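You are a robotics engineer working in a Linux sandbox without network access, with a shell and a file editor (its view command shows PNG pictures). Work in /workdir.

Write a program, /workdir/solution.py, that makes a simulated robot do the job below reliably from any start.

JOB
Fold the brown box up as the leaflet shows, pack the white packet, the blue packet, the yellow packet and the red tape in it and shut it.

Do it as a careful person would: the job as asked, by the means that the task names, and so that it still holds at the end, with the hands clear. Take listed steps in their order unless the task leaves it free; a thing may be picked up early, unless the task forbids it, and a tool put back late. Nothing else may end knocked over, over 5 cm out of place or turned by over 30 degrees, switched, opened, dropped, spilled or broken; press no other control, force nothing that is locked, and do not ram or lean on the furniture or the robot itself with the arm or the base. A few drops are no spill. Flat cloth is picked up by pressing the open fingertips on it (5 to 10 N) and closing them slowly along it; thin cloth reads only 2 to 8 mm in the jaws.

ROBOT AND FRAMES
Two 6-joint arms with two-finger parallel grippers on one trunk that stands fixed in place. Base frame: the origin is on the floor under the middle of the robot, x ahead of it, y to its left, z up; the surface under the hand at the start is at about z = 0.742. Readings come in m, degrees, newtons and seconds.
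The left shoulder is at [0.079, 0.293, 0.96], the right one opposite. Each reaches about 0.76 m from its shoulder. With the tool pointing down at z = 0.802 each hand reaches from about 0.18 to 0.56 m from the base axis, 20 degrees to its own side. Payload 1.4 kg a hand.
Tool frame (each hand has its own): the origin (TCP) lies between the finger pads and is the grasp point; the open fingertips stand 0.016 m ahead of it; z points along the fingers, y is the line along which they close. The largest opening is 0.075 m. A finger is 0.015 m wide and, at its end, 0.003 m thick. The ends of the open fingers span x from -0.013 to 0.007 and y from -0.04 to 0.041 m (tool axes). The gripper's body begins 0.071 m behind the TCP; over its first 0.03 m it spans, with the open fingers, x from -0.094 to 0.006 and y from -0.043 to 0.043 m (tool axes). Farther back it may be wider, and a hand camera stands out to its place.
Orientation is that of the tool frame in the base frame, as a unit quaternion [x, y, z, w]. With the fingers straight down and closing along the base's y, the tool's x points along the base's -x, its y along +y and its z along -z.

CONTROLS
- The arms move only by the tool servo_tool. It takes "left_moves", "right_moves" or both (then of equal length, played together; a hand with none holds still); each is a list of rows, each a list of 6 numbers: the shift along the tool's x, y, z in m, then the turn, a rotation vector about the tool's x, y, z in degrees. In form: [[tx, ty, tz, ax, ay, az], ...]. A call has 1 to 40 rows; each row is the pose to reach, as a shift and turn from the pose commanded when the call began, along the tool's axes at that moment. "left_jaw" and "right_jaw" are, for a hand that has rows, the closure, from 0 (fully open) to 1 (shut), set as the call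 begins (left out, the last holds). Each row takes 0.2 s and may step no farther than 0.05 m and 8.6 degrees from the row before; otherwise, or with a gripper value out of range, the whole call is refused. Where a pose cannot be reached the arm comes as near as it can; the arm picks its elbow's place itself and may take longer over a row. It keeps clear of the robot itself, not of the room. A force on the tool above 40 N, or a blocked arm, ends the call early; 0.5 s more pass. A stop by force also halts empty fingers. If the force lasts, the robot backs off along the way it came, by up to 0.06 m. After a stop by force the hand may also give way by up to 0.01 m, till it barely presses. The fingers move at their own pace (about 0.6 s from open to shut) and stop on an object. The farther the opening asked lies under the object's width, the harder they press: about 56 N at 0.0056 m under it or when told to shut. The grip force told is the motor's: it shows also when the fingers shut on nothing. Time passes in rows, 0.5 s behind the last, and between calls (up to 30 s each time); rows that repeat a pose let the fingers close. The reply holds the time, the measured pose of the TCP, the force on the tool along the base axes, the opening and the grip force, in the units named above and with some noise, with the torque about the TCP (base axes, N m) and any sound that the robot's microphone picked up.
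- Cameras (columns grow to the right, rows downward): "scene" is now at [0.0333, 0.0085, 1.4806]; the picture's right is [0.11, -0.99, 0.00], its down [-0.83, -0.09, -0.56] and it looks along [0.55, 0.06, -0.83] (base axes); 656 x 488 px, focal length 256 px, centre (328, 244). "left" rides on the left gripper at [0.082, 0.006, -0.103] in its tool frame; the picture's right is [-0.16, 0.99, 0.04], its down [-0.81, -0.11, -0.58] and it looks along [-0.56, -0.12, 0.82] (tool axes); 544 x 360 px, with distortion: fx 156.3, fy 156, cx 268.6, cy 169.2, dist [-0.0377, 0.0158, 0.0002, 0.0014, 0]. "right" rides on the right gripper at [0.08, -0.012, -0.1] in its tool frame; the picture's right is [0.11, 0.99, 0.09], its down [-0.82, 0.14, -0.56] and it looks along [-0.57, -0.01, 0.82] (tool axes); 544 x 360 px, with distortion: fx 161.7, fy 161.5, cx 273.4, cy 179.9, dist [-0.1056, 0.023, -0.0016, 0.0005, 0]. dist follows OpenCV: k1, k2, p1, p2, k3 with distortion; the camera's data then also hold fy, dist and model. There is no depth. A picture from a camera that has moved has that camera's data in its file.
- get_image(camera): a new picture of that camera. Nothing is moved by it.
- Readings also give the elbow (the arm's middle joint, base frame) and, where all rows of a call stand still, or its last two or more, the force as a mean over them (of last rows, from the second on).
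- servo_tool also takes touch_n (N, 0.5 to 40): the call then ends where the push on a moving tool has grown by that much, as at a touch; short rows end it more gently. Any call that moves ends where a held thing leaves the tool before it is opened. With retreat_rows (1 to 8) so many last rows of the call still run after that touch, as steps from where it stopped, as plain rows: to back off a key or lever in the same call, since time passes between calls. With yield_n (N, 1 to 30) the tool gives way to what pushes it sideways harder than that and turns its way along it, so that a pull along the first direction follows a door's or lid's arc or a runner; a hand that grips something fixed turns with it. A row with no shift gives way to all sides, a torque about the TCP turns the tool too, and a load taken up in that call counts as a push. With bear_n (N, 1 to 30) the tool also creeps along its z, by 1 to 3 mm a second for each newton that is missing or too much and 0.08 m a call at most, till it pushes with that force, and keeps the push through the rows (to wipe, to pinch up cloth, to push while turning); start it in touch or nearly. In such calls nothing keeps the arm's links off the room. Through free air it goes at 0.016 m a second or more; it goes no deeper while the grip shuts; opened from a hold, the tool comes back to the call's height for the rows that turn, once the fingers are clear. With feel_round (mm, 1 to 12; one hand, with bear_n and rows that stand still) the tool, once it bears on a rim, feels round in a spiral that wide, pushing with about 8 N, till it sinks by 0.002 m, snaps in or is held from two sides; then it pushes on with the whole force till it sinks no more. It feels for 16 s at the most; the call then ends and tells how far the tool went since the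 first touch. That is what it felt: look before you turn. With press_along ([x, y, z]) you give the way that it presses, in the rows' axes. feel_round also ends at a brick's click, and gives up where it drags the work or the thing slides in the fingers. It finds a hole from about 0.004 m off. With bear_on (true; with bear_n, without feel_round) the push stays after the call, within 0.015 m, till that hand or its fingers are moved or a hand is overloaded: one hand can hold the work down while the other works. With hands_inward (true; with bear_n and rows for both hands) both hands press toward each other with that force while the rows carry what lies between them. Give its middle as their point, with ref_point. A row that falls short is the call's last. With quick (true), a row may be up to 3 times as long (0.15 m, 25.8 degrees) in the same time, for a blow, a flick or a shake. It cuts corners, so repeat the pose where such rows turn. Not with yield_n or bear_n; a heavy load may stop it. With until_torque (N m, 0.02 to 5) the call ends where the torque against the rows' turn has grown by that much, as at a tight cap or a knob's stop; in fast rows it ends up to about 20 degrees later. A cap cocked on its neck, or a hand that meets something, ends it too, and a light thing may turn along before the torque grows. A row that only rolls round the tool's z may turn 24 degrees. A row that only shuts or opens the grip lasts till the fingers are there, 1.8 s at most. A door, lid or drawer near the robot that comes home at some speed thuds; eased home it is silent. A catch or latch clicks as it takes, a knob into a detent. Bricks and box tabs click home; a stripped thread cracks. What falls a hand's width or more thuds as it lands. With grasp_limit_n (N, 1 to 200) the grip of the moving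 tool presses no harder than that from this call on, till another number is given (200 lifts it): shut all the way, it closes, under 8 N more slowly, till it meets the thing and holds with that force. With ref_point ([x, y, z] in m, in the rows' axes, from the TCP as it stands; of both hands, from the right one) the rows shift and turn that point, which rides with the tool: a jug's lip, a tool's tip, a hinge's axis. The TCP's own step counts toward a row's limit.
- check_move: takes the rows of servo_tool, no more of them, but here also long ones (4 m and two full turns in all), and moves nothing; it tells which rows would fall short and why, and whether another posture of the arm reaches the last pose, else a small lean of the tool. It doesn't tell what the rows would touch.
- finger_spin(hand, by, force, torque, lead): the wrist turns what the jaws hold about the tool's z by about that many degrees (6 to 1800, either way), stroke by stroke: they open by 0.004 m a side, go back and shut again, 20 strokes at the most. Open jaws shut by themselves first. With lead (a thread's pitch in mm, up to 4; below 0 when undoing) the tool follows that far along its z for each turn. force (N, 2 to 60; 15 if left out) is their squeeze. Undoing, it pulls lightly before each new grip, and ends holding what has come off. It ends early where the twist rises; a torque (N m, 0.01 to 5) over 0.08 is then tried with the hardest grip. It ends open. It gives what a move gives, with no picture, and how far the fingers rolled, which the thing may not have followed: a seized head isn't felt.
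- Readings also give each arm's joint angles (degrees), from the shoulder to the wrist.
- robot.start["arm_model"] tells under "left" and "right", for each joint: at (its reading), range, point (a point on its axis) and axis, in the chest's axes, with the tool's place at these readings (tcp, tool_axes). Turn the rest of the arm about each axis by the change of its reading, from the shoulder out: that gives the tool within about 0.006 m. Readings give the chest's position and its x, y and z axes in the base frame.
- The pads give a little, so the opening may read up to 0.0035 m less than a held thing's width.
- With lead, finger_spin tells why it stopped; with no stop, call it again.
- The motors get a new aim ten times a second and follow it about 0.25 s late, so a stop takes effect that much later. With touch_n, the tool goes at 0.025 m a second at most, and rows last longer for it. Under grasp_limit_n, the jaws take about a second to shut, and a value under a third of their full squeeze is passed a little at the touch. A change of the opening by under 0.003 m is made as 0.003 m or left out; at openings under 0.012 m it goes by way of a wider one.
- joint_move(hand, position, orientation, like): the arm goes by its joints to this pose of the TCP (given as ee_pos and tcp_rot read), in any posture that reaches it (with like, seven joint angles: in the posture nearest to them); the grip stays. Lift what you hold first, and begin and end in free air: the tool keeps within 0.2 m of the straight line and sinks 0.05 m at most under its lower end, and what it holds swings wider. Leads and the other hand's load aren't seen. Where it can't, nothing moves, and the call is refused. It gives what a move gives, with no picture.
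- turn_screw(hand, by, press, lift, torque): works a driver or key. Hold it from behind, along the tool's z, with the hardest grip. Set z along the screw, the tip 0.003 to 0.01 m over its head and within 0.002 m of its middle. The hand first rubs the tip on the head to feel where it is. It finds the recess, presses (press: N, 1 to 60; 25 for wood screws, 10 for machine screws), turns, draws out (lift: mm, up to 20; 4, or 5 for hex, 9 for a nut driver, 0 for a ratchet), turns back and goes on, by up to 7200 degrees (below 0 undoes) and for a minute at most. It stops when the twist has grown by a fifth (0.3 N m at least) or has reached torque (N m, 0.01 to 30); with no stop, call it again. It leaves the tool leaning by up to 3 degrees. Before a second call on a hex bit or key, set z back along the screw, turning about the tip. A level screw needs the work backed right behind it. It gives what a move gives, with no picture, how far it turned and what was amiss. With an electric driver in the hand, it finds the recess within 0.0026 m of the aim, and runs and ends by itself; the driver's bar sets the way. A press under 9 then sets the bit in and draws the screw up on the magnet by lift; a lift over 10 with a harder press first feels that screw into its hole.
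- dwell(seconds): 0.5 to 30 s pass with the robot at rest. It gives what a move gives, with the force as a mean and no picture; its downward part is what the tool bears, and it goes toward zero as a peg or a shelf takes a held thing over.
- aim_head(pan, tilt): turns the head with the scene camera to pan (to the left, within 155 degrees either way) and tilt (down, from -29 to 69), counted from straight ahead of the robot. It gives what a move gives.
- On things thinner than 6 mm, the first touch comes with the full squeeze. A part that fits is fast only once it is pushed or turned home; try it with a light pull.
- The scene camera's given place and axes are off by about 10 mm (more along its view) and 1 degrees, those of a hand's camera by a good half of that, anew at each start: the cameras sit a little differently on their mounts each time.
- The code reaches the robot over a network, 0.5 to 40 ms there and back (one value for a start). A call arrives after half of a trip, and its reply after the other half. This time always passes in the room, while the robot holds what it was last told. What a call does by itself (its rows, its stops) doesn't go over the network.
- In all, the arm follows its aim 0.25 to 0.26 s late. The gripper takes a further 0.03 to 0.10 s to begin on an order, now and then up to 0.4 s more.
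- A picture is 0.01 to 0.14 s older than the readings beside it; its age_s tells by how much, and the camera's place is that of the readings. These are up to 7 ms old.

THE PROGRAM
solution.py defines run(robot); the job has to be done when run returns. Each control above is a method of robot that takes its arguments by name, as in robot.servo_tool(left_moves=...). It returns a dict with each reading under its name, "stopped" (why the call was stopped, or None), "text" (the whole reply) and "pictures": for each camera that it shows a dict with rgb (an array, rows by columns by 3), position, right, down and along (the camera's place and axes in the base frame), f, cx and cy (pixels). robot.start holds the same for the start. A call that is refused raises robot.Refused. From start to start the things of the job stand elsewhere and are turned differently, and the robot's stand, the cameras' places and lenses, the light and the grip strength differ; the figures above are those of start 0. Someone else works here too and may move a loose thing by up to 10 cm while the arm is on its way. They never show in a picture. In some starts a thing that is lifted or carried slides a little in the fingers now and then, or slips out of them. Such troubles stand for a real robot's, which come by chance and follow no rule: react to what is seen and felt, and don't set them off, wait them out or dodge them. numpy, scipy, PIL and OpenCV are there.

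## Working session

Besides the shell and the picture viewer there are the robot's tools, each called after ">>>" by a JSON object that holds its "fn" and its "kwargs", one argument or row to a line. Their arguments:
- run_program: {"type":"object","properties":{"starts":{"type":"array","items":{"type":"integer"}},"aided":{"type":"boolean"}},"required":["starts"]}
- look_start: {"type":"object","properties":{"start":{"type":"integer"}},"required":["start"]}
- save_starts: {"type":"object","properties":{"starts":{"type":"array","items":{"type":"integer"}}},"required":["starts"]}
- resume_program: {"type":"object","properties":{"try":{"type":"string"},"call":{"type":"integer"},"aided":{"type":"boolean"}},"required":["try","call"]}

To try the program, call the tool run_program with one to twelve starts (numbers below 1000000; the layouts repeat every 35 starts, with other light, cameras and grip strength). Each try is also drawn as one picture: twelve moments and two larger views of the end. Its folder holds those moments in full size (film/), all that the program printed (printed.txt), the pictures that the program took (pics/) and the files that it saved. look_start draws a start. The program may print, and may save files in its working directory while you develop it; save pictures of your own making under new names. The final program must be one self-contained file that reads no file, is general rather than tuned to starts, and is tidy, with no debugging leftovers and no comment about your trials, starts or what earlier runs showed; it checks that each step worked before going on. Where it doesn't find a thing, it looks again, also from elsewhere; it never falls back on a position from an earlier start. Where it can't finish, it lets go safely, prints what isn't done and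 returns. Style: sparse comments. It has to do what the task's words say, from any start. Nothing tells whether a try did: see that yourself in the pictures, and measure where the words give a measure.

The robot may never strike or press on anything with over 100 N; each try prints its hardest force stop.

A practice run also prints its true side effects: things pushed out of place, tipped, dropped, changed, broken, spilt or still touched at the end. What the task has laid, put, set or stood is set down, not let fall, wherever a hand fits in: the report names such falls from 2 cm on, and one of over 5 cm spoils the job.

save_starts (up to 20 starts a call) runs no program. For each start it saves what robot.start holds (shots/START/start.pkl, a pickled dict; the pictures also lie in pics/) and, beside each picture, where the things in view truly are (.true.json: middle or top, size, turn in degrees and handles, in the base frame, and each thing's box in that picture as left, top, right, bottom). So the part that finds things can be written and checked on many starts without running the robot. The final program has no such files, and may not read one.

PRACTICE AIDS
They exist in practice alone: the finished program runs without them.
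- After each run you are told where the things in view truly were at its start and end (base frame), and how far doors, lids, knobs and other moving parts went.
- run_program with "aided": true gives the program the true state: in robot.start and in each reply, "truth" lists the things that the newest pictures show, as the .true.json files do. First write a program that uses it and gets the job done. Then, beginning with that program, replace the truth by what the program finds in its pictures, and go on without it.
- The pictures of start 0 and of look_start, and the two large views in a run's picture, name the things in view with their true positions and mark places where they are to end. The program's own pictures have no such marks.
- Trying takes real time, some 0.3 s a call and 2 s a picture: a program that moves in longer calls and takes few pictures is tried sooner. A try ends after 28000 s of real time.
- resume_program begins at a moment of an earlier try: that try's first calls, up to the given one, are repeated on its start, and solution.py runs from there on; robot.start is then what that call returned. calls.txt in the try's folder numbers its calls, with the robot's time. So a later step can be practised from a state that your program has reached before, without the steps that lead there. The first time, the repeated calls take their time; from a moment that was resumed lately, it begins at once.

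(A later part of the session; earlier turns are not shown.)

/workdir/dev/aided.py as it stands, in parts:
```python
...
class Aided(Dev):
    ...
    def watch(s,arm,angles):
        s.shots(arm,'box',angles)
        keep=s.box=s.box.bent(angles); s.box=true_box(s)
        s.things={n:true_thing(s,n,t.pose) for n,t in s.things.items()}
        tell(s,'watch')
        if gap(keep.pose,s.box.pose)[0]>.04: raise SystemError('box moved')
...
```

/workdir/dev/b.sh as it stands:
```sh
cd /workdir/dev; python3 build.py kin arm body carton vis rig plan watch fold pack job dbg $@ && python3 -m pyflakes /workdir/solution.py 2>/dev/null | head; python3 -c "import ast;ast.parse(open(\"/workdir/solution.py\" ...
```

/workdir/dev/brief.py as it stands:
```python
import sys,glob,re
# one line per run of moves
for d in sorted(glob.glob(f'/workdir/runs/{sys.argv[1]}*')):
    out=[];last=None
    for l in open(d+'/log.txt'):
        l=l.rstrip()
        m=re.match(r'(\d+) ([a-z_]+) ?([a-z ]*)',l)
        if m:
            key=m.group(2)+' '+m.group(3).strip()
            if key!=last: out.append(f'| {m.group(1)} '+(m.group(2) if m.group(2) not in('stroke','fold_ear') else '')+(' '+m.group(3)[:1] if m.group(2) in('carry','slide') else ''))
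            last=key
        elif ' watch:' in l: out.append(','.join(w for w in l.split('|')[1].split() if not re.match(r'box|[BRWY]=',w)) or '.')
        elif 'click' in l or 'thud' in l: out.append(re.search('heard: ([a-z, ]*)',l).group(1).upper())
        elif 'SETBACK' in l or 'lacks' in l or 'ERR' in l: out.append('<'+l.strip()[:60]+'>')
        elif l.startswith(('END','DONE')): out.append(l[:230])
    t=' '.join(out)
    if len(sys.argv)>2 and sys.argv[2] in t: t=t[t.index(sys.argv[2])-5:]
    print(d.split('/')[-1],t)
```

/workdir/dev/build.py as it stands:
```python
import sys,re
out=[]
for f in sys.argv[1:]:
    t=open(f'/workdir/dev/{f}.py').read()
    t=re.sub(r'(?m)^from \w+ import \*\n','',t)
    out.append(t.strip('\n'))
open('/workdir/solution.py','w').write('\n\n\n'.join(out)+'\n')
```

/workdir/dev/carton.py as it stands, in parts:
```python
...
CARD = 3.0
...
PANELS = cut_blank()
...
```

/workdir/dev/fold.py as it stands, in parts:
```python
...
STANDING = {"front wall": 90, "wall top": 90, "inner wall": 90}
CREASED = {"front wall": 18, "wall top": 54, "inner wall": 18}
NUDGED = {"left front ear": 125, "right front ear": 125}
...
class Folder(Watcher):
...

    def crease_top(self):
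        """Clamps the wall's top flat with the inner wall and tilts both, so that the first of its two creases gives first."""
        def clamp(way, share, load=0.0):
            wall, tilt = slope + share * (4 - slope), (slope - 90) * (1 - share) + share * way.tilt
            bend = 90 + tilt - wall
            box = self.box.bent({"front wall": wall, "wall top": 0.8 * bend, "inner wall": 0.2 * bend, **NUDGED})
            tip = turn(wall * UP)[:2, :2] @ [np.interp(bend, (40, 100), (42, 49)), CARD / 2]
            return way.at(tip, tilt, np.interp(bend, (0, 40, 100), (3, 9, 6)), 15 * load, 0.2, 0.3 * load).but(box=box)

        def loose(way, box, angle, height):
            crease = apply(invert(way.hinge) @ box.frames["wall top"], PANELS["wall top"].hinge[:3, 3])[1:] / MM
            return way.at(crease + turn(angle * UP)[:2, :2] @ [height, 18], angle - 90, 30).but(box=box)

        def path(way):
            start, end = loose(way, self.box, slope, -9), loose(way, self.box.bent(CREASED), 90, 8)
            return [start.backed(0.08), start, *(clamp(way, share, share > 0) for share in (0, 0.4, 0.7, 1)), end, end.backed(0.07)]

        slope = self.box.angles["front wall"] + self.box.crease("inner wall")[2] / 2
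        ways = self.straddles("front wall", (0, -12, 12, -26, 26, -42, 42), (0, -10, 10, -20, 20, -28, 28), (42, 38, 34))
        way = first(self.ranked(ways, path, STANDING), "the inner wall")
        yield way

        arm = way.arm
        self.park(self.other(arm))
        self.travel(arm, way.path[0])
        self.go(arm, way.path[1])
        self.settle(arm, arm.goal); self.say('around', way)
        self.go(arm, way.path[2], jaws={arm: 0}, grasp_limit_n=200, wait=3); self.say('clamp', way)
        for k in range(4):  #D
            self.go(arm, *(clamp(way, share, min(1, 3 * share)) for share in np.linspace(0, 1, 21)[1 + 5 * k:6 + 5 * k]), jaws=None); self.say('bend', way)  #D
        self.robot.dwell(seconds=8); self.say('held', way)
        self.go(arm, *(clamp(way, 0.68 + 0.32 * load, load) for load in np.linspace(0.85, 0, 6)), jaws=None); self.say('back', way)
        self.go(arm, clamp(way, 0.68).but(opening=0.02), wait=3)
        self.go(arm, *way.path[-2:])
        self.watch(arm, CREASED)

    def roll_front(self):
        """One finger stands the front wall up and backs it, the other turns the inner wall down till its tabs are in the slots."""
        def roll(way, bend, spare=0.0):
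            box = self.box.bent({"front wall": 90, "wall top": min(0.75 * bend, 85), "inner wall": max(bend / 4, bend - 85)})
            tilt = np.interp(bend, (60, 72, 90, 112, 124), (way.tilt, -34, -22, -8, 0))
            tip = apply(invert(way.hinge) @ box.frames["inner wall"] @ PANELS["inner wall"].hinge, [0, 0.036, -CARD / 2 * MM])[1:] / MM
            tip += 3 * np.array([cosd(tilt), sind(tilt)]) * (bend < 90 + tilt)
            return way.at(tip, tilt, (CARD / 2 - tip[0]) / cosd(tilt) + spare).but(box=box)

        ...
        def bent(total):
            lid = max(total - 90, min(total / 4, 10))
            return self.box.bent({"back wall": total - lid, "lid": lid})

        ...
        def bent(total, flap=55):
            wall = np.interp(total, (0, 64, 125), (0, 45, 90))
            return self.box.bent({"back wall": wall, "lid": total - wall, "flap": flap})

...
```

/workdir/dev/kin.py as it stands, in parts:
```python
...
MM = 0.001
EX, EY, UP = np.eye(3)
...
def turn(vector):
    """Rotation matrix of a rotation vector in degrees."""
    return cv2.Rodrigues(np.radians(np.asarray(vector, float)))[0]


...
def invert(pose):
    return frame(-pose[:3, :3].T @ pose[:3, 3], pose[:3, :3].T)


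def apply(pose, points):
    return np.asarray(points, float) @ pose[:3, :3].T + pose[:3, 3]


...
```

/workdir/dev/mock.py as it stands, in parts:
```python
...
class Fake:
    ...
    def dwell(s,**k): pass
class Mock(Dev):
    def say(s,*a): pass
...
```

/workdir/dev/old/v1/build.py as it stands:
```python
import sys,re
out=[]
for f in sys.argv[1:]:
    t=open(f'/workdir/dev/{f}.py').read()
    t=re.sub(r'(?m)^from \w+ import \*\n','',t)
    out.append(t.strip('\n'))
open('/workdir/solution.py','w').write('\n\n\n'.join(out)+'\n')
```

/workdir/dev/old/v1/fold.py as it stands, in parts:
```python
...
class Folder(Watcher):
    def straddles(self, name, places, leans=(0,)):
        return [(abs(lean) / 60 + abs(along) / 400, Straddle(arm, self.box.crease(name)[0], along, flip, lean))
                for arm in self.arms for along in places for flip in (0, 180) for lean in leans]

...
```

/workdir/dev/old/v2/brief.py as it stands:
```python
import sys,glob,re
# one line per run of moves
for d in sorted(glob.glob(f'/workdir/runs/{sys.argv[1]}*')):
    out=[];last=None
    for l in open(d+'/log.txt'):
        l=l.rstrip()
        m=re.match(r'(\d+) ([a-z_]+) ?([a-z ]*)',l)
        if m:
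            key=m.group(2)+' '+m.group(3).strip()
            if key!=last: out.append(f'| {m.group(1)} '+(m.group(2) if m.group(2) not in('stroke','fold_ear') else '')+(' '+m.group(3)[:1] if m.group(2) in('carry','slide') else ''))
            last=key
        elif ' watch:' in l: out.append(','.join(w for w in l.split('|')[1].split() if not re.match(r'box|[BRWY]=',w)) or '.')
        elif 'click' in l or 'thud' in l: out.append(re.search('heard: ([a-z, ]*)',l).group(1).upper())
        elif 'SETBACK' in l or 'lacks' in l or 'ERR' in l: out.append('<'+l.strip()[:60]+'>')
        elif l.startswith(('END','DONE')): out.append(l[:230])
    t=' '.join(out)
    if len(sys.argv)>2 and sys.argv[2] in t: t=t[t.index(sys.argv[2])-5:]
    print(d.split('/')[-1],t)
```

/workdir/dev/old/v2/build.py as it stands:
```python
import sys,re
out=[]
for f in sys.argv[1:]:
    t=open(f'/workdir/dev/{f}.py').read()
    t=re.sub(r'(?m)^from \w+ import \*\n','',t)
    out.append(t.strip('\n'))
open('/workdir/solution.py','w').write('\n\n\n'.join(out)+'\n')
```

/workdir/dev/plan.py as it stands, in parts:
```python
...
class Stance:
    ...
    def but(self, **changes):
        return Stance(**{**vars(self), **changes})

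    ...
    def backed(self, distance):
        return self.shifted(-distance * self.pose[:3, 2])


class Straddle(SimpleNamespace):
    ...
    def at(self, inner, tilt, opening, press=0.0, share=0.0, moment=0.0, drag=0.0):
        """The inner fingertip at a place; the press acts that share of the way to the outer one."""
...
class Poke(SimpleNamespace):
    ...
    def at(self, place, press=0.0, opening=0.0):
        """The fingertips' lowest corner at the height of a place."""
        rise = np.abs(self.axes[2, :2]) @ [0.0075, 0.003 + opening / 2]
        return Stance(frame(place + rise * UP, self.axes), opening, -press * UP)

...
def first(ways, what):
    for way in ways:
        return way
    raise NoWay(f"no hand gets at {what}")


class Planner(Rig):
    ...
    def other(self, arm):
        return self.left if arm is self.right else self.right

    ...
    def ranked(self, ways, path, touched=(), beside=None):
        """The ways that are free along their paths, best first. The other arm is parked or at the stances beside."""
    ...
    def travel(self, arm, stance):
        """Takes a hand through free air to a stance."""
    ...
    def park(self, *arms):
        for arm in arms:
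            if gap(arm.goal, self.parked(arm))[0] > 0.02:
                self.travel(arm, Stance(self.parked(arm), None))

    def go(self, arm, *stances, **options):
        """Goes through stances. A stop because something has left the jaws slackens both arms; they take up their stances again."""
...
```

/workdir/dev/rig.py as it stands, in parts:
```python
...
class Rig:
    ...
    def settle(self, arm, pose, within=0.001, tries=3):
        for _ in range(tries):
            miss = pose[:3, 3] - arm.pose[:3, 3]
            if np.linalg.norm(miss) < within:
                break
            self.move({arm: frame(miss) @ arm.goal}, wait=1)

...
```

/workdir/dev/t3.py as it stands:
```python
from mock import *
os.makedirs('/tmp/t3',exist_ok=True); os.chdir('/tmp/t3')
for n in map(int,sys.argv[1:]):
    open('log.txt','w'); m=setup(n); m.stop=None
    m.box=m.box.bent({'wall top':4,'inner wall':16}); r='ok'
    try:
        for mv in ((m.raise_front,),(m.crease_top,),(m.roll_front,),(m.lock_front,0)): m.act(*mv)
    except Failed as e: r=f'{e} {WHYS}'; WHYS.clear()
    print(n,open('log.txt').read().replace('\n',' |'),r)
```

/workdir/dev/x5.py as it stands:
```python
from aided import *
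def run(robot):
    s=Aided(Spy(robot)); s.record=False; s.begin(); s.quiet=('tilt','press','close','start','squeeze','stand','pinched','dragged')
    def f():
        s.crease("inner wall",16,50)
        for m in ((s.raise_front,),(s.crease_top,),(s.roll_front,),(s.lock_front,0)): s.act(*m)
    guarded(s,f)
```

```bash
cd /workdir/dev; bash b.sh aided x5
```

```text
(no output)
```

>>> {"fn": "run_program", "kwargs": {
  "starts": [3,39,88,94],
  "aided": true
}}

```text
start 3: the program ran to its end; ended at 286 s after 143 calls; force stops 0; side effects: none; picture: runs/087_start3/film.png
truly, at the start (base frame, m): brown box middle [0.469, -0.127, 0.742], turned -176.0 degrees; white packet middle [0.376, 0.218, 0.751], turned -180.0 degrees; brown box inside top [0.469, -0.128, 0.743], turned -176.0 degrees; blue packet middle [0.542, 0.135, 0.751], turned 23.0 degrees; yellow packet middle [0.396, 0.14, 0.75], turned -135.0 degrees; red tape middle [0.661, 0.154, 0.75], turned 43.0 degrees; polishing case middle [0.212, 0.519, 0.777], turned -85.0 degrees; brown box right side middle [0.352, -0.136, 0.742], turned to 0.0 degrees (shut 90.0, open 0.0); brown box right front ear middle [0.343, -0.014, 0.742], turned to -0.0 degrees (shut 90.0, open 0.0); white polish bar middle [0.388, 0.516, 0.752], turned -83.0 degrees; brown polish bar middle [0.403, 0.465, 0.752], turned -88.0 degrees; brown box right back ear middle [0.361, -0.257, 0.742], turned to 0.0 degrees (shut 90.0, open 0.0); oil bottle middle [0.438, 0.39, 0.778], turned -39.0 degrees; green polish bar middle [0.415, 0.577, 0.752], turned -74.0 degrees; large buffing wheel middle [0.244, 0.276, 0.747], turned -90.0 degrees; small buffing wheel middle [0.36, 0.302, 0.747], turned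 -87.0 degrees
truly, at the end (base frame, m): brown box middle [0.477, -0.11, 0.742], turned -175.0 degrees; white packet middle [0.376, 0.218, 0.751], turned -180.0 degrees; brown box inside top [0.477, -0.112, 0.743], turned -175.0 degrees; blue packet middle [0.542, 0.135, 0.751], turned 23.0 degrees; yellow packet middle [0.396, 0.14, 0.75], turned -135.0 degrees; red tape middle [0.661, 0.154, 0.75], turned 43.0 degrees; brown box inner wall middle [0.463, 0.036, 0.807], turned to 9.3 degrees (shut 90.0, open 0.0); brown box wall top middle [0.464, 0.021, 0.784], turned to -1.2 degrees (shut 90.0, open 0.0); brown box front wall middle [0.466, 0.002, 0.762], turned to 50.0 degrees (shut 90.0, open 0.0); brown box right front ear middle [0.349, 0.0, 0.742], turned to 0.7 degrees (shut 90.0, open 0.0); brown box left front ear middle [0.582, 0.023, 0.743], turned to 0.4 degrees (shut 90.0, open 0.0); brown box right side middle [0.36, -0.121, 0.742], turned to 0.1 degrees (shut 90.0, open 0.0); brown box left side middle [0.594, -0.099, 0.742], turned to 0.9 degrees (shut 90.0, open 0.0); brown box back wall middle [0.489, -0.232, 0.742], turned to -0.0 degrees (shut 90.0, open 0.0); brown box right back ear middle [0.372, -0.243, 0.742], turned to 0.1 degrees (shut 90.0, open 0.0); brown box left back ear middle [0.605, -0.22, 0.743], turned to 0.7 degrees (shut 90.0, open 0.0)
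truly, parts that move: brown box right side turns from 90 (shut) to 0 (open) degrees: 0 at the start, 0 to 0.1 on the way, 0.1 at the end; brown box right front ear turns from 90 (shut) to 0 (open) degrees: -0 at the start, -0 to 0.7 on the way, 0.7 at the end; brown box right back ear turns from 90 (shut) to 0 (open) degrees: 0 at the start, 0 to 0.1 on the way, 0.1 at the end; brown box front wall turns from 90 (shut) to 0 (open) degrees: -0 at the start, -0.1 to 110.8 on the way, 50 at the end; brown box wall top turns from 90 (shut) to 0 (open) degrees: -0 at the start, -1.2 to 14.4 on the way, -1.2 at the end; brown box back wall turns from 90 (shut) to 0 (open) degrees: -0 at the start, -0 to 0.5 on the way, -0 at the end; brown box inner wall turns from 90 (shut) to 0 (open) degrees: 0 at the start, 0 to 37 on the way, 9.3 at the end; brown box right lid wing turns from 90 (shut) to 0 (open) degrees: 0 at the start, 0 to 0 on the way, 0 at the end

start 39: the program ran to its end; ended at 260 s after 119 calls; force stops 0; side effects: kit box inner is still touched; picture: runs/087_start39/film.png
truly, at the start (base frame, m): brown box middle [0.393, -0.143, 0.75], turned 168.0 degrees; white packet middle [0.421, 0.098, 0.76], turned -165.0 degrees; brown box inside top [0.392, -0.144, 0.752], turned 168.0 degrees; blue packet middle [0.313, 0.122, 0.759], turned 141.0 degrees; yellow packet middle [0.442, 0.166, 0.759], turned -8.0 degrees; red tape middle [0.593, 0.143, 0.758], turned 104.0 degrees; brown box right side middle [0.278, -0.118, 0.75], turned to 0.0 degrees (shut 90.0, open 0.0); brown box right front ear middle [0.304, 0.002, 0.75], turned to -0.0 degrees (shut 90.0, open 0.0); large buffing wheel middle [0.254, 0.286, 0.756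], turned -91.0 degrees; small buffing wheel middle [0.328, 0.301, 0.756], turned -99.0 degrees; knurled nut middle [0.405, 0.284, 0.756], turned 139.0 degrees; brown box right back ear middle [0.253, -0.237, 0.75], turned to 0.0 degrees (shut 90.0, open 0.0); brown box front wall middle [0.418, -0.023, 0.75], turned to -0.0 degrees (shut 90.0, open 0.0); brown box inner wall middle [0.43, 0.033, 0.75], turned to 0.0 degrees (shut 90.0, open 0.0); oil bottle middle [0.404, 0.349, 0.787], turned -82.0 degrees; medium buffing wheel middle [0.152, 0.288, 0.756], turned -84.0 degrees
truly, at the end (base frame, m): brown box middle [0.411, -0.092, 0.75], turned 170.0 degrees; white packet middle [0.421, 0.099, 0.76], turned -165.0 degrees; brown box inside top [0.411, -0.094, 0.752], turned 170.0 degrees; blue packet middle [0.313, 0.122, 0.759], turned 141.0 degrees; yellow packet middle [0.442, 0.166, 0.759], turned -8.0 degrees; red tape middle [0.593, 0.143, 0.758], turned 104.0 degrees; brown box inner wall middle [0.43, 0.013, 0.832], turned to 10.1 degrees (shut 90.0, open 0.0); brown box wall top middle [0.43, 0.012, 0.804], turned to -0.5 degrees (shut 90.0, open 0.0); brown box front wall middle [0.429, 0.007, 0.775], turned to 79.5 degrees (shut 90.0, open 0.0); brown box right front ear middle [0.317, 0.049, 0.75], turned to 0.3 degrees (shut 90.0, open 0.0); brown box right side middle [0.296, -0.072, 0.75], turned to 0.2 degrees (shut 90.0, open 0.0); brown box left front ear middle [0.548, 0.008, 0.75], turned to 0.4 degrees (shut 90.0, open 0.0); brown box left side middle [0.527, -0.113, 0.75], turned to 0.0 degrees (shut 90.0, open 0.0); brown box back wall middle [0.39, -0.213, 0.75], turned to -0.0 degrees (shut 90.0, open 0.0); brown box right back ear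 middle [0.275, -0.192, 0.75], turned to 0.4 degrees (shut 90.0, open 0.0); knurled nut middle [0.405, 0.284, 0.756], turned 139.0 degrees
truly, parts that move: brown box right side turns from 90 (shut) to 0 (open) degrees: 0 at the start, 0 to 0.2 on the way, 0.2 at the end; brown box right front ear turns from 90 (shut) to 0 (open) degrees: -0 at the start, -0 to 0.3 on the way, 0.3 at the end; brown box right back ear turns from 90 (shut) to 0 (open) degrees: 0 at the start, 0 to 0.4 on the way, 0.4 at the end; brown box front wall turns from 90 (shut) to 0 (open) degrees: -0 at the start, -0.1 to 132.4 on the way, 79.5 at the end; brown box inner wall turns from 90 (shut) to 0 (open) degrees: 0 at the start, 0 to 38.1 on the way, 10.1 at the end; brown box wall top turns from 90 (shut) to 0 (open) degrees: -0 at the start, -6.6 to 13.4 on the way, -0.5 at the end; brown box back wall turns from 90 (shut) to 0 (open) degrees: -0 at the start, -0 to 0.4 on the way, -0 at the end; brown box right lid wing turns from 90 (shut) to 0 (open) degrees: 0 at the start, 0 to 0 on the way, 0 at the end

start 88: the program ran to its end; ended at 197 s after 96 calls; force stops 0; side effects: kit box inner is still touched; picture: runs/087_start88/film.png
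truly, at the start (base frame, m): brown box middle [0.468, -0.077, 0.744], turned 167.0 degrees; white packet middle [0.606, 0.258, 0.754], turned -155.0 degrees; brown box inside top [0.467, -0.079, 0.746], turned 167.0 degrees; blue packet middle [0.535, 0.242, 0.753], turned -81.0 degrees; yellow packet middle [0.387, 0.157, 0.753], turned -120.0 degrees; red tape middle [0.392, 0.252, 0.752], turned 152.0 degrees; brown box right side middle [0.353, -0.052, 0.744], turned to 0.0 degrees (shut 90.0, open 0.0); brown box right front ear middle [0.38, 0.067, 0.744], turned to -0.0 degrees (shut 90.0, open 0.0); brown box right back ear middle [0.327, -0.171, 0.744], turned to 0.0 degrees (shut 90.0, open 0.0); large buffing wheel middle [0.296, 0.362, 0.75], turned -66.0 degrees; medium buffing wheel middle [0.197, 0.373, 0.75], turned -64.0 degrees; small buffing wheel middle [0.406, 0.37, 0.75], turned -92.0 degrees; brown box front wall middle [0.494, 0.042, 0.744], turned to -0.0 degrees (shut 90.0, open 0.0); brown box wall top middle [0.5, 0.07, 0.744], turned to -0.0 degrees (shut 90.0, open 0.0); brown box back wall middle [0.441, -0.197, 0.744], turned to -0.0 degrees (shut 90.0, open 0.0); brown box inner wall middle [0.507, 0.098, 0.744], turned to -0.0 degrees (shut 90.0, open 0.0)
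truly, at the end (base frame, m): brown box middle [0.492, -0.03, 0.744], turned 171.0 degrees; white packet middle [0.606, 0.258, 0.754], turned -155.0 degrees; brown box inside top [0.492, -0.032, 0.746], turned 171.0 degrees; blue packet middle [0.535, 0.242, 0.753], turned -81.0 degrees; yellow packet middle [0.388, 0.176, 0.753], turned -107.0 degrees; red tape middle [0.392, 0.252, 0.752], turned 152.0 degrees; brown box inner wall middle [0.509, 0.078, 0.826], turned to 12.6 degrees (shut 90.0, open 0.0); brown box wall top middle [0.509, 0.077, 0.797], turned to 0.3 degrees (shut 90.0, open 0.0); brown box front wall middle [0.508, 0.071, 0.769], turned to 77.5 degrees (shut 90.0, open 0.0); brown box right front ear middle [0.396, 0.109, 0.744], turned to 0.6 degrees (shut 90.0, open 0.0); brown box right side middle [0.376, -0.012, 0.744], turned to 0.0 degrees (shut 90.0, open 0.0); brown box left front ear middle [0.627, 0.073, 0.744], turned to 0.3 degrees (shut 90.0, open 0.0); brown box left side middle [0.608, -0.048, 0.744], turned to 0.2 degrees (shut 90.0, open 0.0); brown box back wall middle [0.473, -0.151, 0.744], turned to -0.0 degrees (shut 90.0, open 0.0); brown box right back ear middle [0.358, -0.132, 0.744], turned to 0.4 degrees (shut 90.0, open 0.0); brown box left back ear middle [0.589, -0.168, 0.745], turned to 0.5 degrees (shut 90.0, open 0.0)
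truly, parts that move: brown box right side turns from 90 (shut) to 0 (open) degrees: 0 at the start, 0 to 0 on the way, 0 at the end; brown box right front ear turns from 90 (shut) to 0 (open) degrees: -0 at the start, -0 to 0.6 on the way, 0.6 at the end; brown box right back ear turns from 90 (shut) to 0 (open) degrees: 0 at the start, 0 to 0.4 on the way, 0.4 at the end; brown box front wall turns from 90 (shut) to 0 (open) degrees: -0 at the start, -0.1 to 131.8 on the way, 77.5 at the end; brown box wall top turns from 90 (shut) to 0 (open) degrees: -0 at the start, -4.4 to 14.1 on the way, 0.3 at the end; brown box back wall turns from 90 (shut) to 0 (open) degrees: -0 at the start, -0 to 0.6 on the way, -0 at the end; brown box inner wall turns from 90 (shut) to 0 (open) degrees: -0 at the start, -0.2 to 40.1 on the way, 12.6 at the end; brown box right lid wing turns from 90 (shut) to 0 (open) degrees: 0 at the start, 0 to 0 on the way, 0 at the end

start 94: the program ran to its end; ended at 273 s after 134 calls; force stops 0; side effects: none; picture: runs/087_start94/film.png
truly, at the start (base frame, m): brown box middle [0.419, -0.126, 0.746], turned 179.0 degrees; white packet middle [0.44, 0.168, 0.756], turned 125.0 degrees; brown box inside top [0.419, -0.128, 0.748], turned 179.0 degrees; blue packet middle [0.275, 0.188, 0.755], turned 6.0 degrees; yellow packet middle [0.469, 0.25, 0.755], turned 62.0 degrees; red tape middle [0.628, 0.15, 0.754], turned -126.0 degrees; knurled nut middle [0.343, 0.303, 0.752], turned 78.0 degrees; small buffing wheel middle [0.287, 0.347, 0.752], turned -100.0 degrees; brown box right front ear middle [0.304, -0.001, 0.746], turned to -0.0 degrees (shut 90.0, open 0.0); large buffing wheel middle [0.212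, 0.338, 0.752], turned -70.0 degrees; brown box right side middle [0.302, -0.124, 0.746], turned to 0.0 degrees (shut 90.0, open 0.0); oil bottle middle [0.414, 0.395, 0.783], turned -102.0 degrees; brown box front wall middle [0.421, -0.004, 0.746], turned to -0.0 degrees (shut 90.0, open 0.0); brown box wall top middle [0.422, 0.025, 0.746], turned to -0.0 degrees (shut 90.0, open 0.0); brown box inner wall middle [0.423, 0.053, 0.746], turned to 0.0 degrees (shut 90.0, open 0.0); brown polish bar middle [0.376, 0.464, 0.757], turned -75.0 degrees
truly, at the end (base frame, m): brown box middle [0.424, -0.116, 0.746], turned 179.0 degrees; white packet middle [0.44, 0.168, 0.756], turned 125.0 degrees; brown box inside top [0.424, -0.117, 0.748], turned 179.0 degrees; blue packet middle [0.275, 0.188, 0.755], turned 6.0 degrees; yellow packet middle [0.469, 0.25, 0.755], turned 62.0 degrees; red tape middle [0.628, 0.15, 0.754], turned -126.0 degrees; brown box inner wall middle [0.427, 0.03, 0.813], turned to 10.3 degrees (shut 90.0, open 0.0); brown box wall top middle [0.426, 0.015, 0.789], turned to -1.3 degrees (shut 90.0, open 0.0); brown box front wall middle [0.426, -0.003, 0.766], turned to 51.4 degrees (shut 90.0, open 0.0); brown box right front ear middle [0.309, 0.009, 0.746], turned to 0.1 degrees (shut 90.0, open 0.0); brown box left front ear middle [0.543, 0.005, 0.746], turned to 0.2 degrees (shut 90.0, open 0.0); brown box right side middle [0.307, -0.114, 0.746], turned to 0.3 degrees (shut 90.0, open 0.0); brown box left side middle [0.541, -0.117, 0.746], turned to 0.0 degrees (shut 90.0, open 0.0); brown box back wall middle [0.422, -0.238, 0.746], turned to -0.0 degrees (shut 90.0, open 0.0); brown box right back ear middle [0.305, -0.235,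 0.747], turned to 0.5 degrees (shut 90.0, open 0.0); brown box left back ear middle [0.539, -0.239, 0.746], turned to 0.4 degrees (shut 90.0, open 0.0)
truly, parts that move: brown box right front ear turns from 90 (shut) to 0 (open) degrees: -0 at the start, -0 to 0.1 on the way, 0.1 at the end; brown box right side turns from 90 (shut) to 0 (open) degrees: 0 at the start, 0 to 0.3 on the way, 0.3 at the end; brown box front wall turns from 90 (shut) to 0 (open) degrees: -0 at the start, -0.1 to 114.1 on the way, 51.4 at the end; brown box wall top turns from 90 (shut) to 0 (open) degrees: -0 at the start, -1.4 to 14.1 on the way, -1.3 at the end; brown box inner wall turns from 90 (shut) to 0 (open) degrees: 0 at the start, -0.2 to 39.9 on the way, 10.3 at the end; brown box right back ear turns from 90 (shut) to 0 (open) degrees: 0 at the start, 0 to 0.5 on the way, 0.5 at the end; brown box right lid wing turns from 90 (shut) to 0 (open) degrees: 0 at the start, 0 to 0.1 on the way, 0.1 at the end; brown box lid flap turns from 90 (shut) to 0 (open) degrees: 0 at the start, 0 to 0 on the way, 0 at the end
```

```bash
cd /workdir; python3 dev/brief.py 087 | cut -c1-300; for s in 39 94; do echo == $s; sed -n '/raise_front/,$p' runs/087_start$s/log.txt | cut -c1-120; done
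```

```text
087_start3 | 37  in=10,top=0 . in=18,top=1 | 71 raise_front fw=38,in=19,top=1 | 93 crease_top RFe=1,fw=62,in=13 | 105 roll_front . | 132 lock_front fw=50 DONE 143 286.0
087_start39 | 40  top=1 in=12,top=0 in=18,top=0 | 84 raise_front fw=40,in=20,top=1 | 107 crease_top fw=80,in=10,top=0 END 119 SystemError('box moved') {} [('guarded', 1730), ('f', 1745), ('act', 1537), ('crease_top', 1187), ('watch', 1720)]
087_start88 | 37  in=11,top=0 in=20,top=0 | 63 raise_front fw=40,in=21,top=1 | 83 crease_top fw=78,in=13,top=0 END 96 SystemError('box moved') {} [('guarded', 1730), ('f', 1745), ('act', 1537), ('crease_top', 1187), ('watch', 1720)]
087_start94 | 36  in=10,top=0 in=19,top=1 | 61 raise_front fw=39,in=21,top=1 | 82 crease_top fw=60,in=15 | 95 roll_front fw=52 | 124 lock_front fw=51 DONE 134 273.4
== 39
84 raise_front l(25,0,0,-36)0.1 r(15,-45,0)1.0
  93 under 84,22,108,4: l -25,-192,13 e1,0,-0 F2,0,-0 o29.6 |
  94 under 52,35,92,5: l -24,-169,20 e1,7,1 F-1,-2,1 o49.8 | fw=2 in=20 top=2
  95 lift 48,44,87,13: l -25,-164,29 e-0,11,10 F-0,-1,0 o49.8 | fw=5 in=24 top=4
  96 lift 40,61,79,29: l -25,-156,45 e0,13,8 F-0,-1,-2 o49.8 | fw=12 in=27 top=6
  97 lift 33,71,72,40: l -24,-149,55 e1,11,0 F1,-2,-4 o49.8 | fw=18 in=29 top=8
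  98 lift 21,86,61,56: l -24,-138,71 e1,11,-0 F0,-2,-2 o49.8 | fw=31
  99 lift 13,94,53,64: l -24,-129,79 e1,6,-5 F1,-3,-2 o49.8 | fw=39
  100 lift -1,104,39,75: l -23,-115,89 e2,6,-4 F3,-1,-1 o49.8 | fw=51 in=28
  101 lift -16,110,25,80: l -23,-101,95 e2,5,-5 F2,-2,-0 o49.8 | fw=61
  102 lift -31,112,10,84: l -23,-86,98 e2,3,-6 F3,-3,2 o49.8 | fw=72 top=7
  103 held -31,112,10,84: l -23,-86,98 e2,3,-6 F3,-3,2 o49.8 |
  107 watch: | fw=40 in=20 top=1
107 crease_top l(-26,0,-20,42)1.0
  109 around 22,40,44,21: l 26,-130,30 e-0,-0,1 F3,-1,2 o29.6 |
  110 clamp 28,36,29,34: l 24,-125,35 e-2,1,1 F-1,0,-1 o2.3 | box393,-145/168 fw=46 in=2
  111 bend 23,40,25,39: l 22,-120,40 e-4,13,12 F2,-1,14 o2.5 | box394,-143/168 fw=60 top=5
  112 bend 12,45,15,44: l 21,-110,45 e-5,30,21 F2,-0,21 o2.5 | fw=76 top=7
  113 bend -3,44,-1,45: l 20,-95,45 e-6,50,27 F3,2,26 o2.5 | fw=97 top=4
  114 bend -9,34,-7,35: l 19,-88,35 e-7,57,26 F2,5,23 o2.5 | box399,-129/168 fw=126 top=-5
  115 held -9,34,-7,35: l 19,-88,35 e-7,57,26 F2,5,23 o2.5 | box409,-101/169 fw=132 in=3 top=-7
  116 back 44,41,46,42: l 14,-141,41 e-12,2,22 F1,1,7 o2.3 | box416,-88/169 fw=109 top=-4
  119 watch: | box411,-92/170 fw=80 in=10 top=0
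END 119 SystemError('box moved') {} [('guarded', 1730), ('f', 1745), ('act', 1537), ('crease_top', 1187), ('watch', 1720
== 94
61 raise_front l(0,0,0,-36)1.0 r(15,-45,0)1.0
  68 under 82,23,107,5: l -1,-191,14 e-1,0,-0 F-0,-0,-0 o30.7 |
  69 under 54,36,94,6: l 1,-171,21 e1,4,1 F-0,-1,-0 o49.8 | fw=1 in=21
  70 lift 49,44,88,13: l 0,-165,28 e0,10,8 F4,-2,0 o49.8 | fw=4 in=24 top=3
  71 lift 40,62,79,31: l -0,-156,46 e-0,13,8 F-2,-0,-2 o49.8 | fw=12 in=27 top=6
  72 lift 33,73,73,42: l 1,-150,57 e1,10,2 F0,-1,-2 o50.0 | fw=19 in=29 top=7
  73 lift 24,85,64,55: l 1,-140,70 e1,7,-1 F-2,-1,-3 o50.0 | fw=30
  74 lift 13,96,53,66: l 1,-129,81 e1,6,-3 F0,-2,-2 o50.0 | fw=40
  75 lift 1,103,41,74: l 1,-117,89 e1,3,-5 F-0,-3,-1 o50.0 | fw=50
  76 lift -14,109,27,80: l 1,-103,95 e1,2,-6 F3,-3,-0 o49.8 | fw=61
  77 lift -29,111,12,83: l 2,-88,97 e2,0,-7 F3,-4,-1 o49.8 | fw=72
  78 held -29,111,12,83: l 2,-88,97 e2,0,-7 F3,-4,-1 o49.8 | top=6
  82 watch: | fw=39 in=21 top=1
82 crease_top l(-12,0,-28,38)0.9
  85 around 23,39,46,20: l 12,-131,30 e1,-0,-2 F2,-1,0 o29.6 |
  86 clamp 28,36,30,34: l 12,-125,35 e0,1,0 F-0,1,-1 o2.5 | box420,-133/179 fw=47 in=2
  87 bend 21,41,23,40: l 10,-119,41 e-2,15,12 F1,-1,13 o2.5 | box420,-132/178 fw=62 top=3
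  88 bend 12,46,15,45: l 8,-110,46 e-4,30,21 F2,-1,21 o2.5 | fw=78 top=4
  89 bend 1,45,3,45: l 9,-98,45 e-3,46,27 F4,2,25 o2.5 | fw=96 top=2
  90 bend -12,41,-10,42: l 9,-86,41 e-3,60,32 F1,5,27 o2.5 | fw=114 in=3 top=-1
  91 held -12,41,-10,42: l 9,-86,41 e-3,60,32 F1,5,27 o2.5 | box420,-131/178
  92 back 17,44,19,45: l 4,-114,45 e-8,29,24 F-2,5,8 o2.5 | box425,-115/179 fw=94 in=4 top=1
  95 watch: | box424,-116/179 fw=60 in=15
95 roll_front l(-45,0,0,-36)1.0 r(15,0,0)1.0
  104 roll -39,76,21,32: l 44,-88,54 e-1,-1,-0 F1,-1,-0 o75.0 | fw=36 in=11 top=-1
  105 roll -43,76,18,32: l 45,-84,54 e0,-0,-2 F1,-0,0 o75.0 | fw=38
  106 roll -47,78,14,34: l 46,-80,56 e1,1,-1 F0,0,-1 o75.0 | fw=40
  107 roll -50,82,10,37: l 44,-77,59 e-1,1,2 F0,-0,-0 o75.0 | fw=43
  108 roll -52,81,9,37: l 44,-75,59 e-1,-1,1 F0,0,0 o75.0 |
  109 roll -56,82,4,38: l 45,-71,60 e0,0,1 F1,-1,1 o75.0 | fw=45
  110 roll -59,81,1,36: l 45,-67,59 e0,0,-1 F1,-1,1 o75.0 | fw=46
  111 roll -39,66,1,39: l 45,-78,53 e0,0,-1 F-0,0,0 o48.9 | fw=49
  112 roll -41,59,3,38: l 45,-77,48 e-0,-1,0 F4,-2,1 o48.9 | fw=52
  113 roll -42,49,1,36: l 46,-76,43 e1,-0,0 F3,-1,0 o44.9 |
  114 roll -39,39,2,34: l 45,-78,37 e0,-1,0 F5,-3,1 o42.0 |
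  115 roll -36,32,2,32: l 44,-79,32 e-1,-0,0 F-4,4,0 o38.0 |
  116 roll -29,23,4,23: l 46,-84,23 e1,-2,-2 F-0,1,-0 o33.0 |
  117 roll -24,21,2,21: l 45,-85,21 e-0,0,1 F-1,1,-1 o26.0 |
  118 roll -18,19,1,19: l 44,-88,19 e-1,1,2 F0,-0,-0 o18.1 |
  119 roll -8,13,2,13: l 46,-93,13 e1,-0,-3 F0,2,1 o9.9 |
  121 open -16,14,9,14: l 45,-93,14 e0,0,-2 F-1,2,0 o25.8 | fw=48
  124 watch: | fw=52
124 lock_front 0 r(-5,0,-90)1.0
  131 ridge: r 24,-83,6 e24,9,-49 F-4,-3,15 | fw=40 in=10
  132 ridge: r 24,-83,6 e24,9,-49 F-2,-1,16 |
  134 watch: | fw=51
DONE 134 273.4
```

```bash
cd /workdir/dev; python3 - <<'EOF'
s=open('fold.py').read()
a=s.index('    def crease_top(self):'); b=s.index('    def roll_front')
new='''    def crease_top(self):
        """Clamps the wall's top flat with the inner wall and tilts both, so that the first of its two creases gives first."""
        def clamp(way, bend, load=0.0):
            wall = max(slope - bend, 2)
            box = self.box.bent({"front wall": wall, "wall top": 0.85 * bend, "inner wall": 0.15 * bend, **NUDGED})
            tip = turn(wall * UP)[:2, :2] @ [np.interp(bend, (40, 100), (42, 49)), CARD / 2]
            return way.at(tip, wall + bend - 90, np.interp(bend, (0, 40, 100), (3, 9, 6)), 20 * load, 0.2, 0.3 * load).but(box=box)

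        def loose(way, box, angle, height):
            crease = apply(invert(way.hinge) @ box.frames["wall top"], PANELS["wall top"].hinge[:3, 3])[1:] / MM
            return way.at(crease + turn(angle * UP)[:2, :2] @ [height, 18], angle - 90, 30).but(box=box)

        def path(way):
            start, end = loose(way, self.box, slope, -9), loose(way, self.box.bent(CREASED), 90, 8)
            return [start.backed(0.08), start, *(clamp(way, bend, bend > 0) for bend in (0, slope, 90, 88 + way.tilt)), end, end.backed(0.07)]

        slope = self.box.angles["front wall"] + self.box.crease("inner wall")[2] / 2
        ways = self.straddles("front wall", (0, -12, 12, -26, 26, -42, 42), (0, -10, 10, -20, 20, -28, 28), (40, 36, 32))
        way = first(self.ranked(ways, path, STANDING), "the inner wall")
        yield way

        arm = way.arm
        self.park(self.other(arm))
        self.travel(arm, way.path[0])
        self.go(arm, way.path[1])
        self.settle(arm, arm.goal); self.say('around', way)
        self.go(arm, way.path[2], jaws={arm: 0}, grasp_limit_n=200, wait=3); self.say('clamp', way)
        for k in range(5):  #D
            self.go(arm, *(clamp(way, bend, min(1, bend / 30)) for bend in np.linspace(0, 88 + way.tilt, 26)[1 + 5 * k:6 + 5 * k]), jaws=None); self.say('bend', way)  #D
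        self.robot.dwell(seconds=8); self.say('held', way)
        self.go(arm, *(clamp(way, 82 + (6 + way.tilt) * load, load) for load in np.linspace(0.85, 0.2, 6)), jaws=None); self.say('back', way)
        self.go(arm, clamp(way, 82).but(opening=0.02), wait=3)
        self.go(arm, *way.path[-2:])
        self.watch(arm, CREASED)

'''
open('fold.py','w').write(s[:a]+new+s[b:])
EOF
sed -i 's/"front wall": 18, "wall top": 54/"front wall": 14, "wall top": 54/' fold.py
sed -i "s/'pinched','dragged')/'pinched','dragged','lift','under')/" x5.py
OMP_NUM_THREADS=1 python3 t3.py 3 4 18 24;  bash b.sh aided x5
```

```text
3 0 raise_front l(0,0,0,-36)1.0 r(15,0,0)1.0 |0 crease_top l(-12,0,-28,32)0.8 |0 roll_front l(-25,0,-12,-36)1.0 r(15,0,0)1.0 |0 lock_front 0 r(-5,0,-90)1.0 | ok
4 0 raise_front l(25,0,0,-36)0.3 r(15,-45,0)1.0 |0 crease_top l(-26,0,-20,40)1.0 |0 roll_front l(-45,0,0,-36)1.0 r(15,0,0)1.0 |0 lock_front 0 r(-5,0,-90)1.0 | ok
18 0 raise_front l(-25,0,0,-36)1.0 r(15,-45,0)1.0 |0 crease_top l(-12,0,-20,40)1.0 |0 roll_front l(0,0,-12,-36)1.0 r(15,0,0)1.0 |0 lock_front 0 l(-5,15,90)1.0 | ok
24 0 raise_front l(0,0,0,-36)1.0 r(15,-45,0)1.0 |0 crease_top l(-12,0,-28,40)0.9 |0 roll_front l(-25,0,0,-36)1.0 r(15,0,0)1.0 |0 lock_front 0 r(-5,0,-90)1.0 | ok
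```

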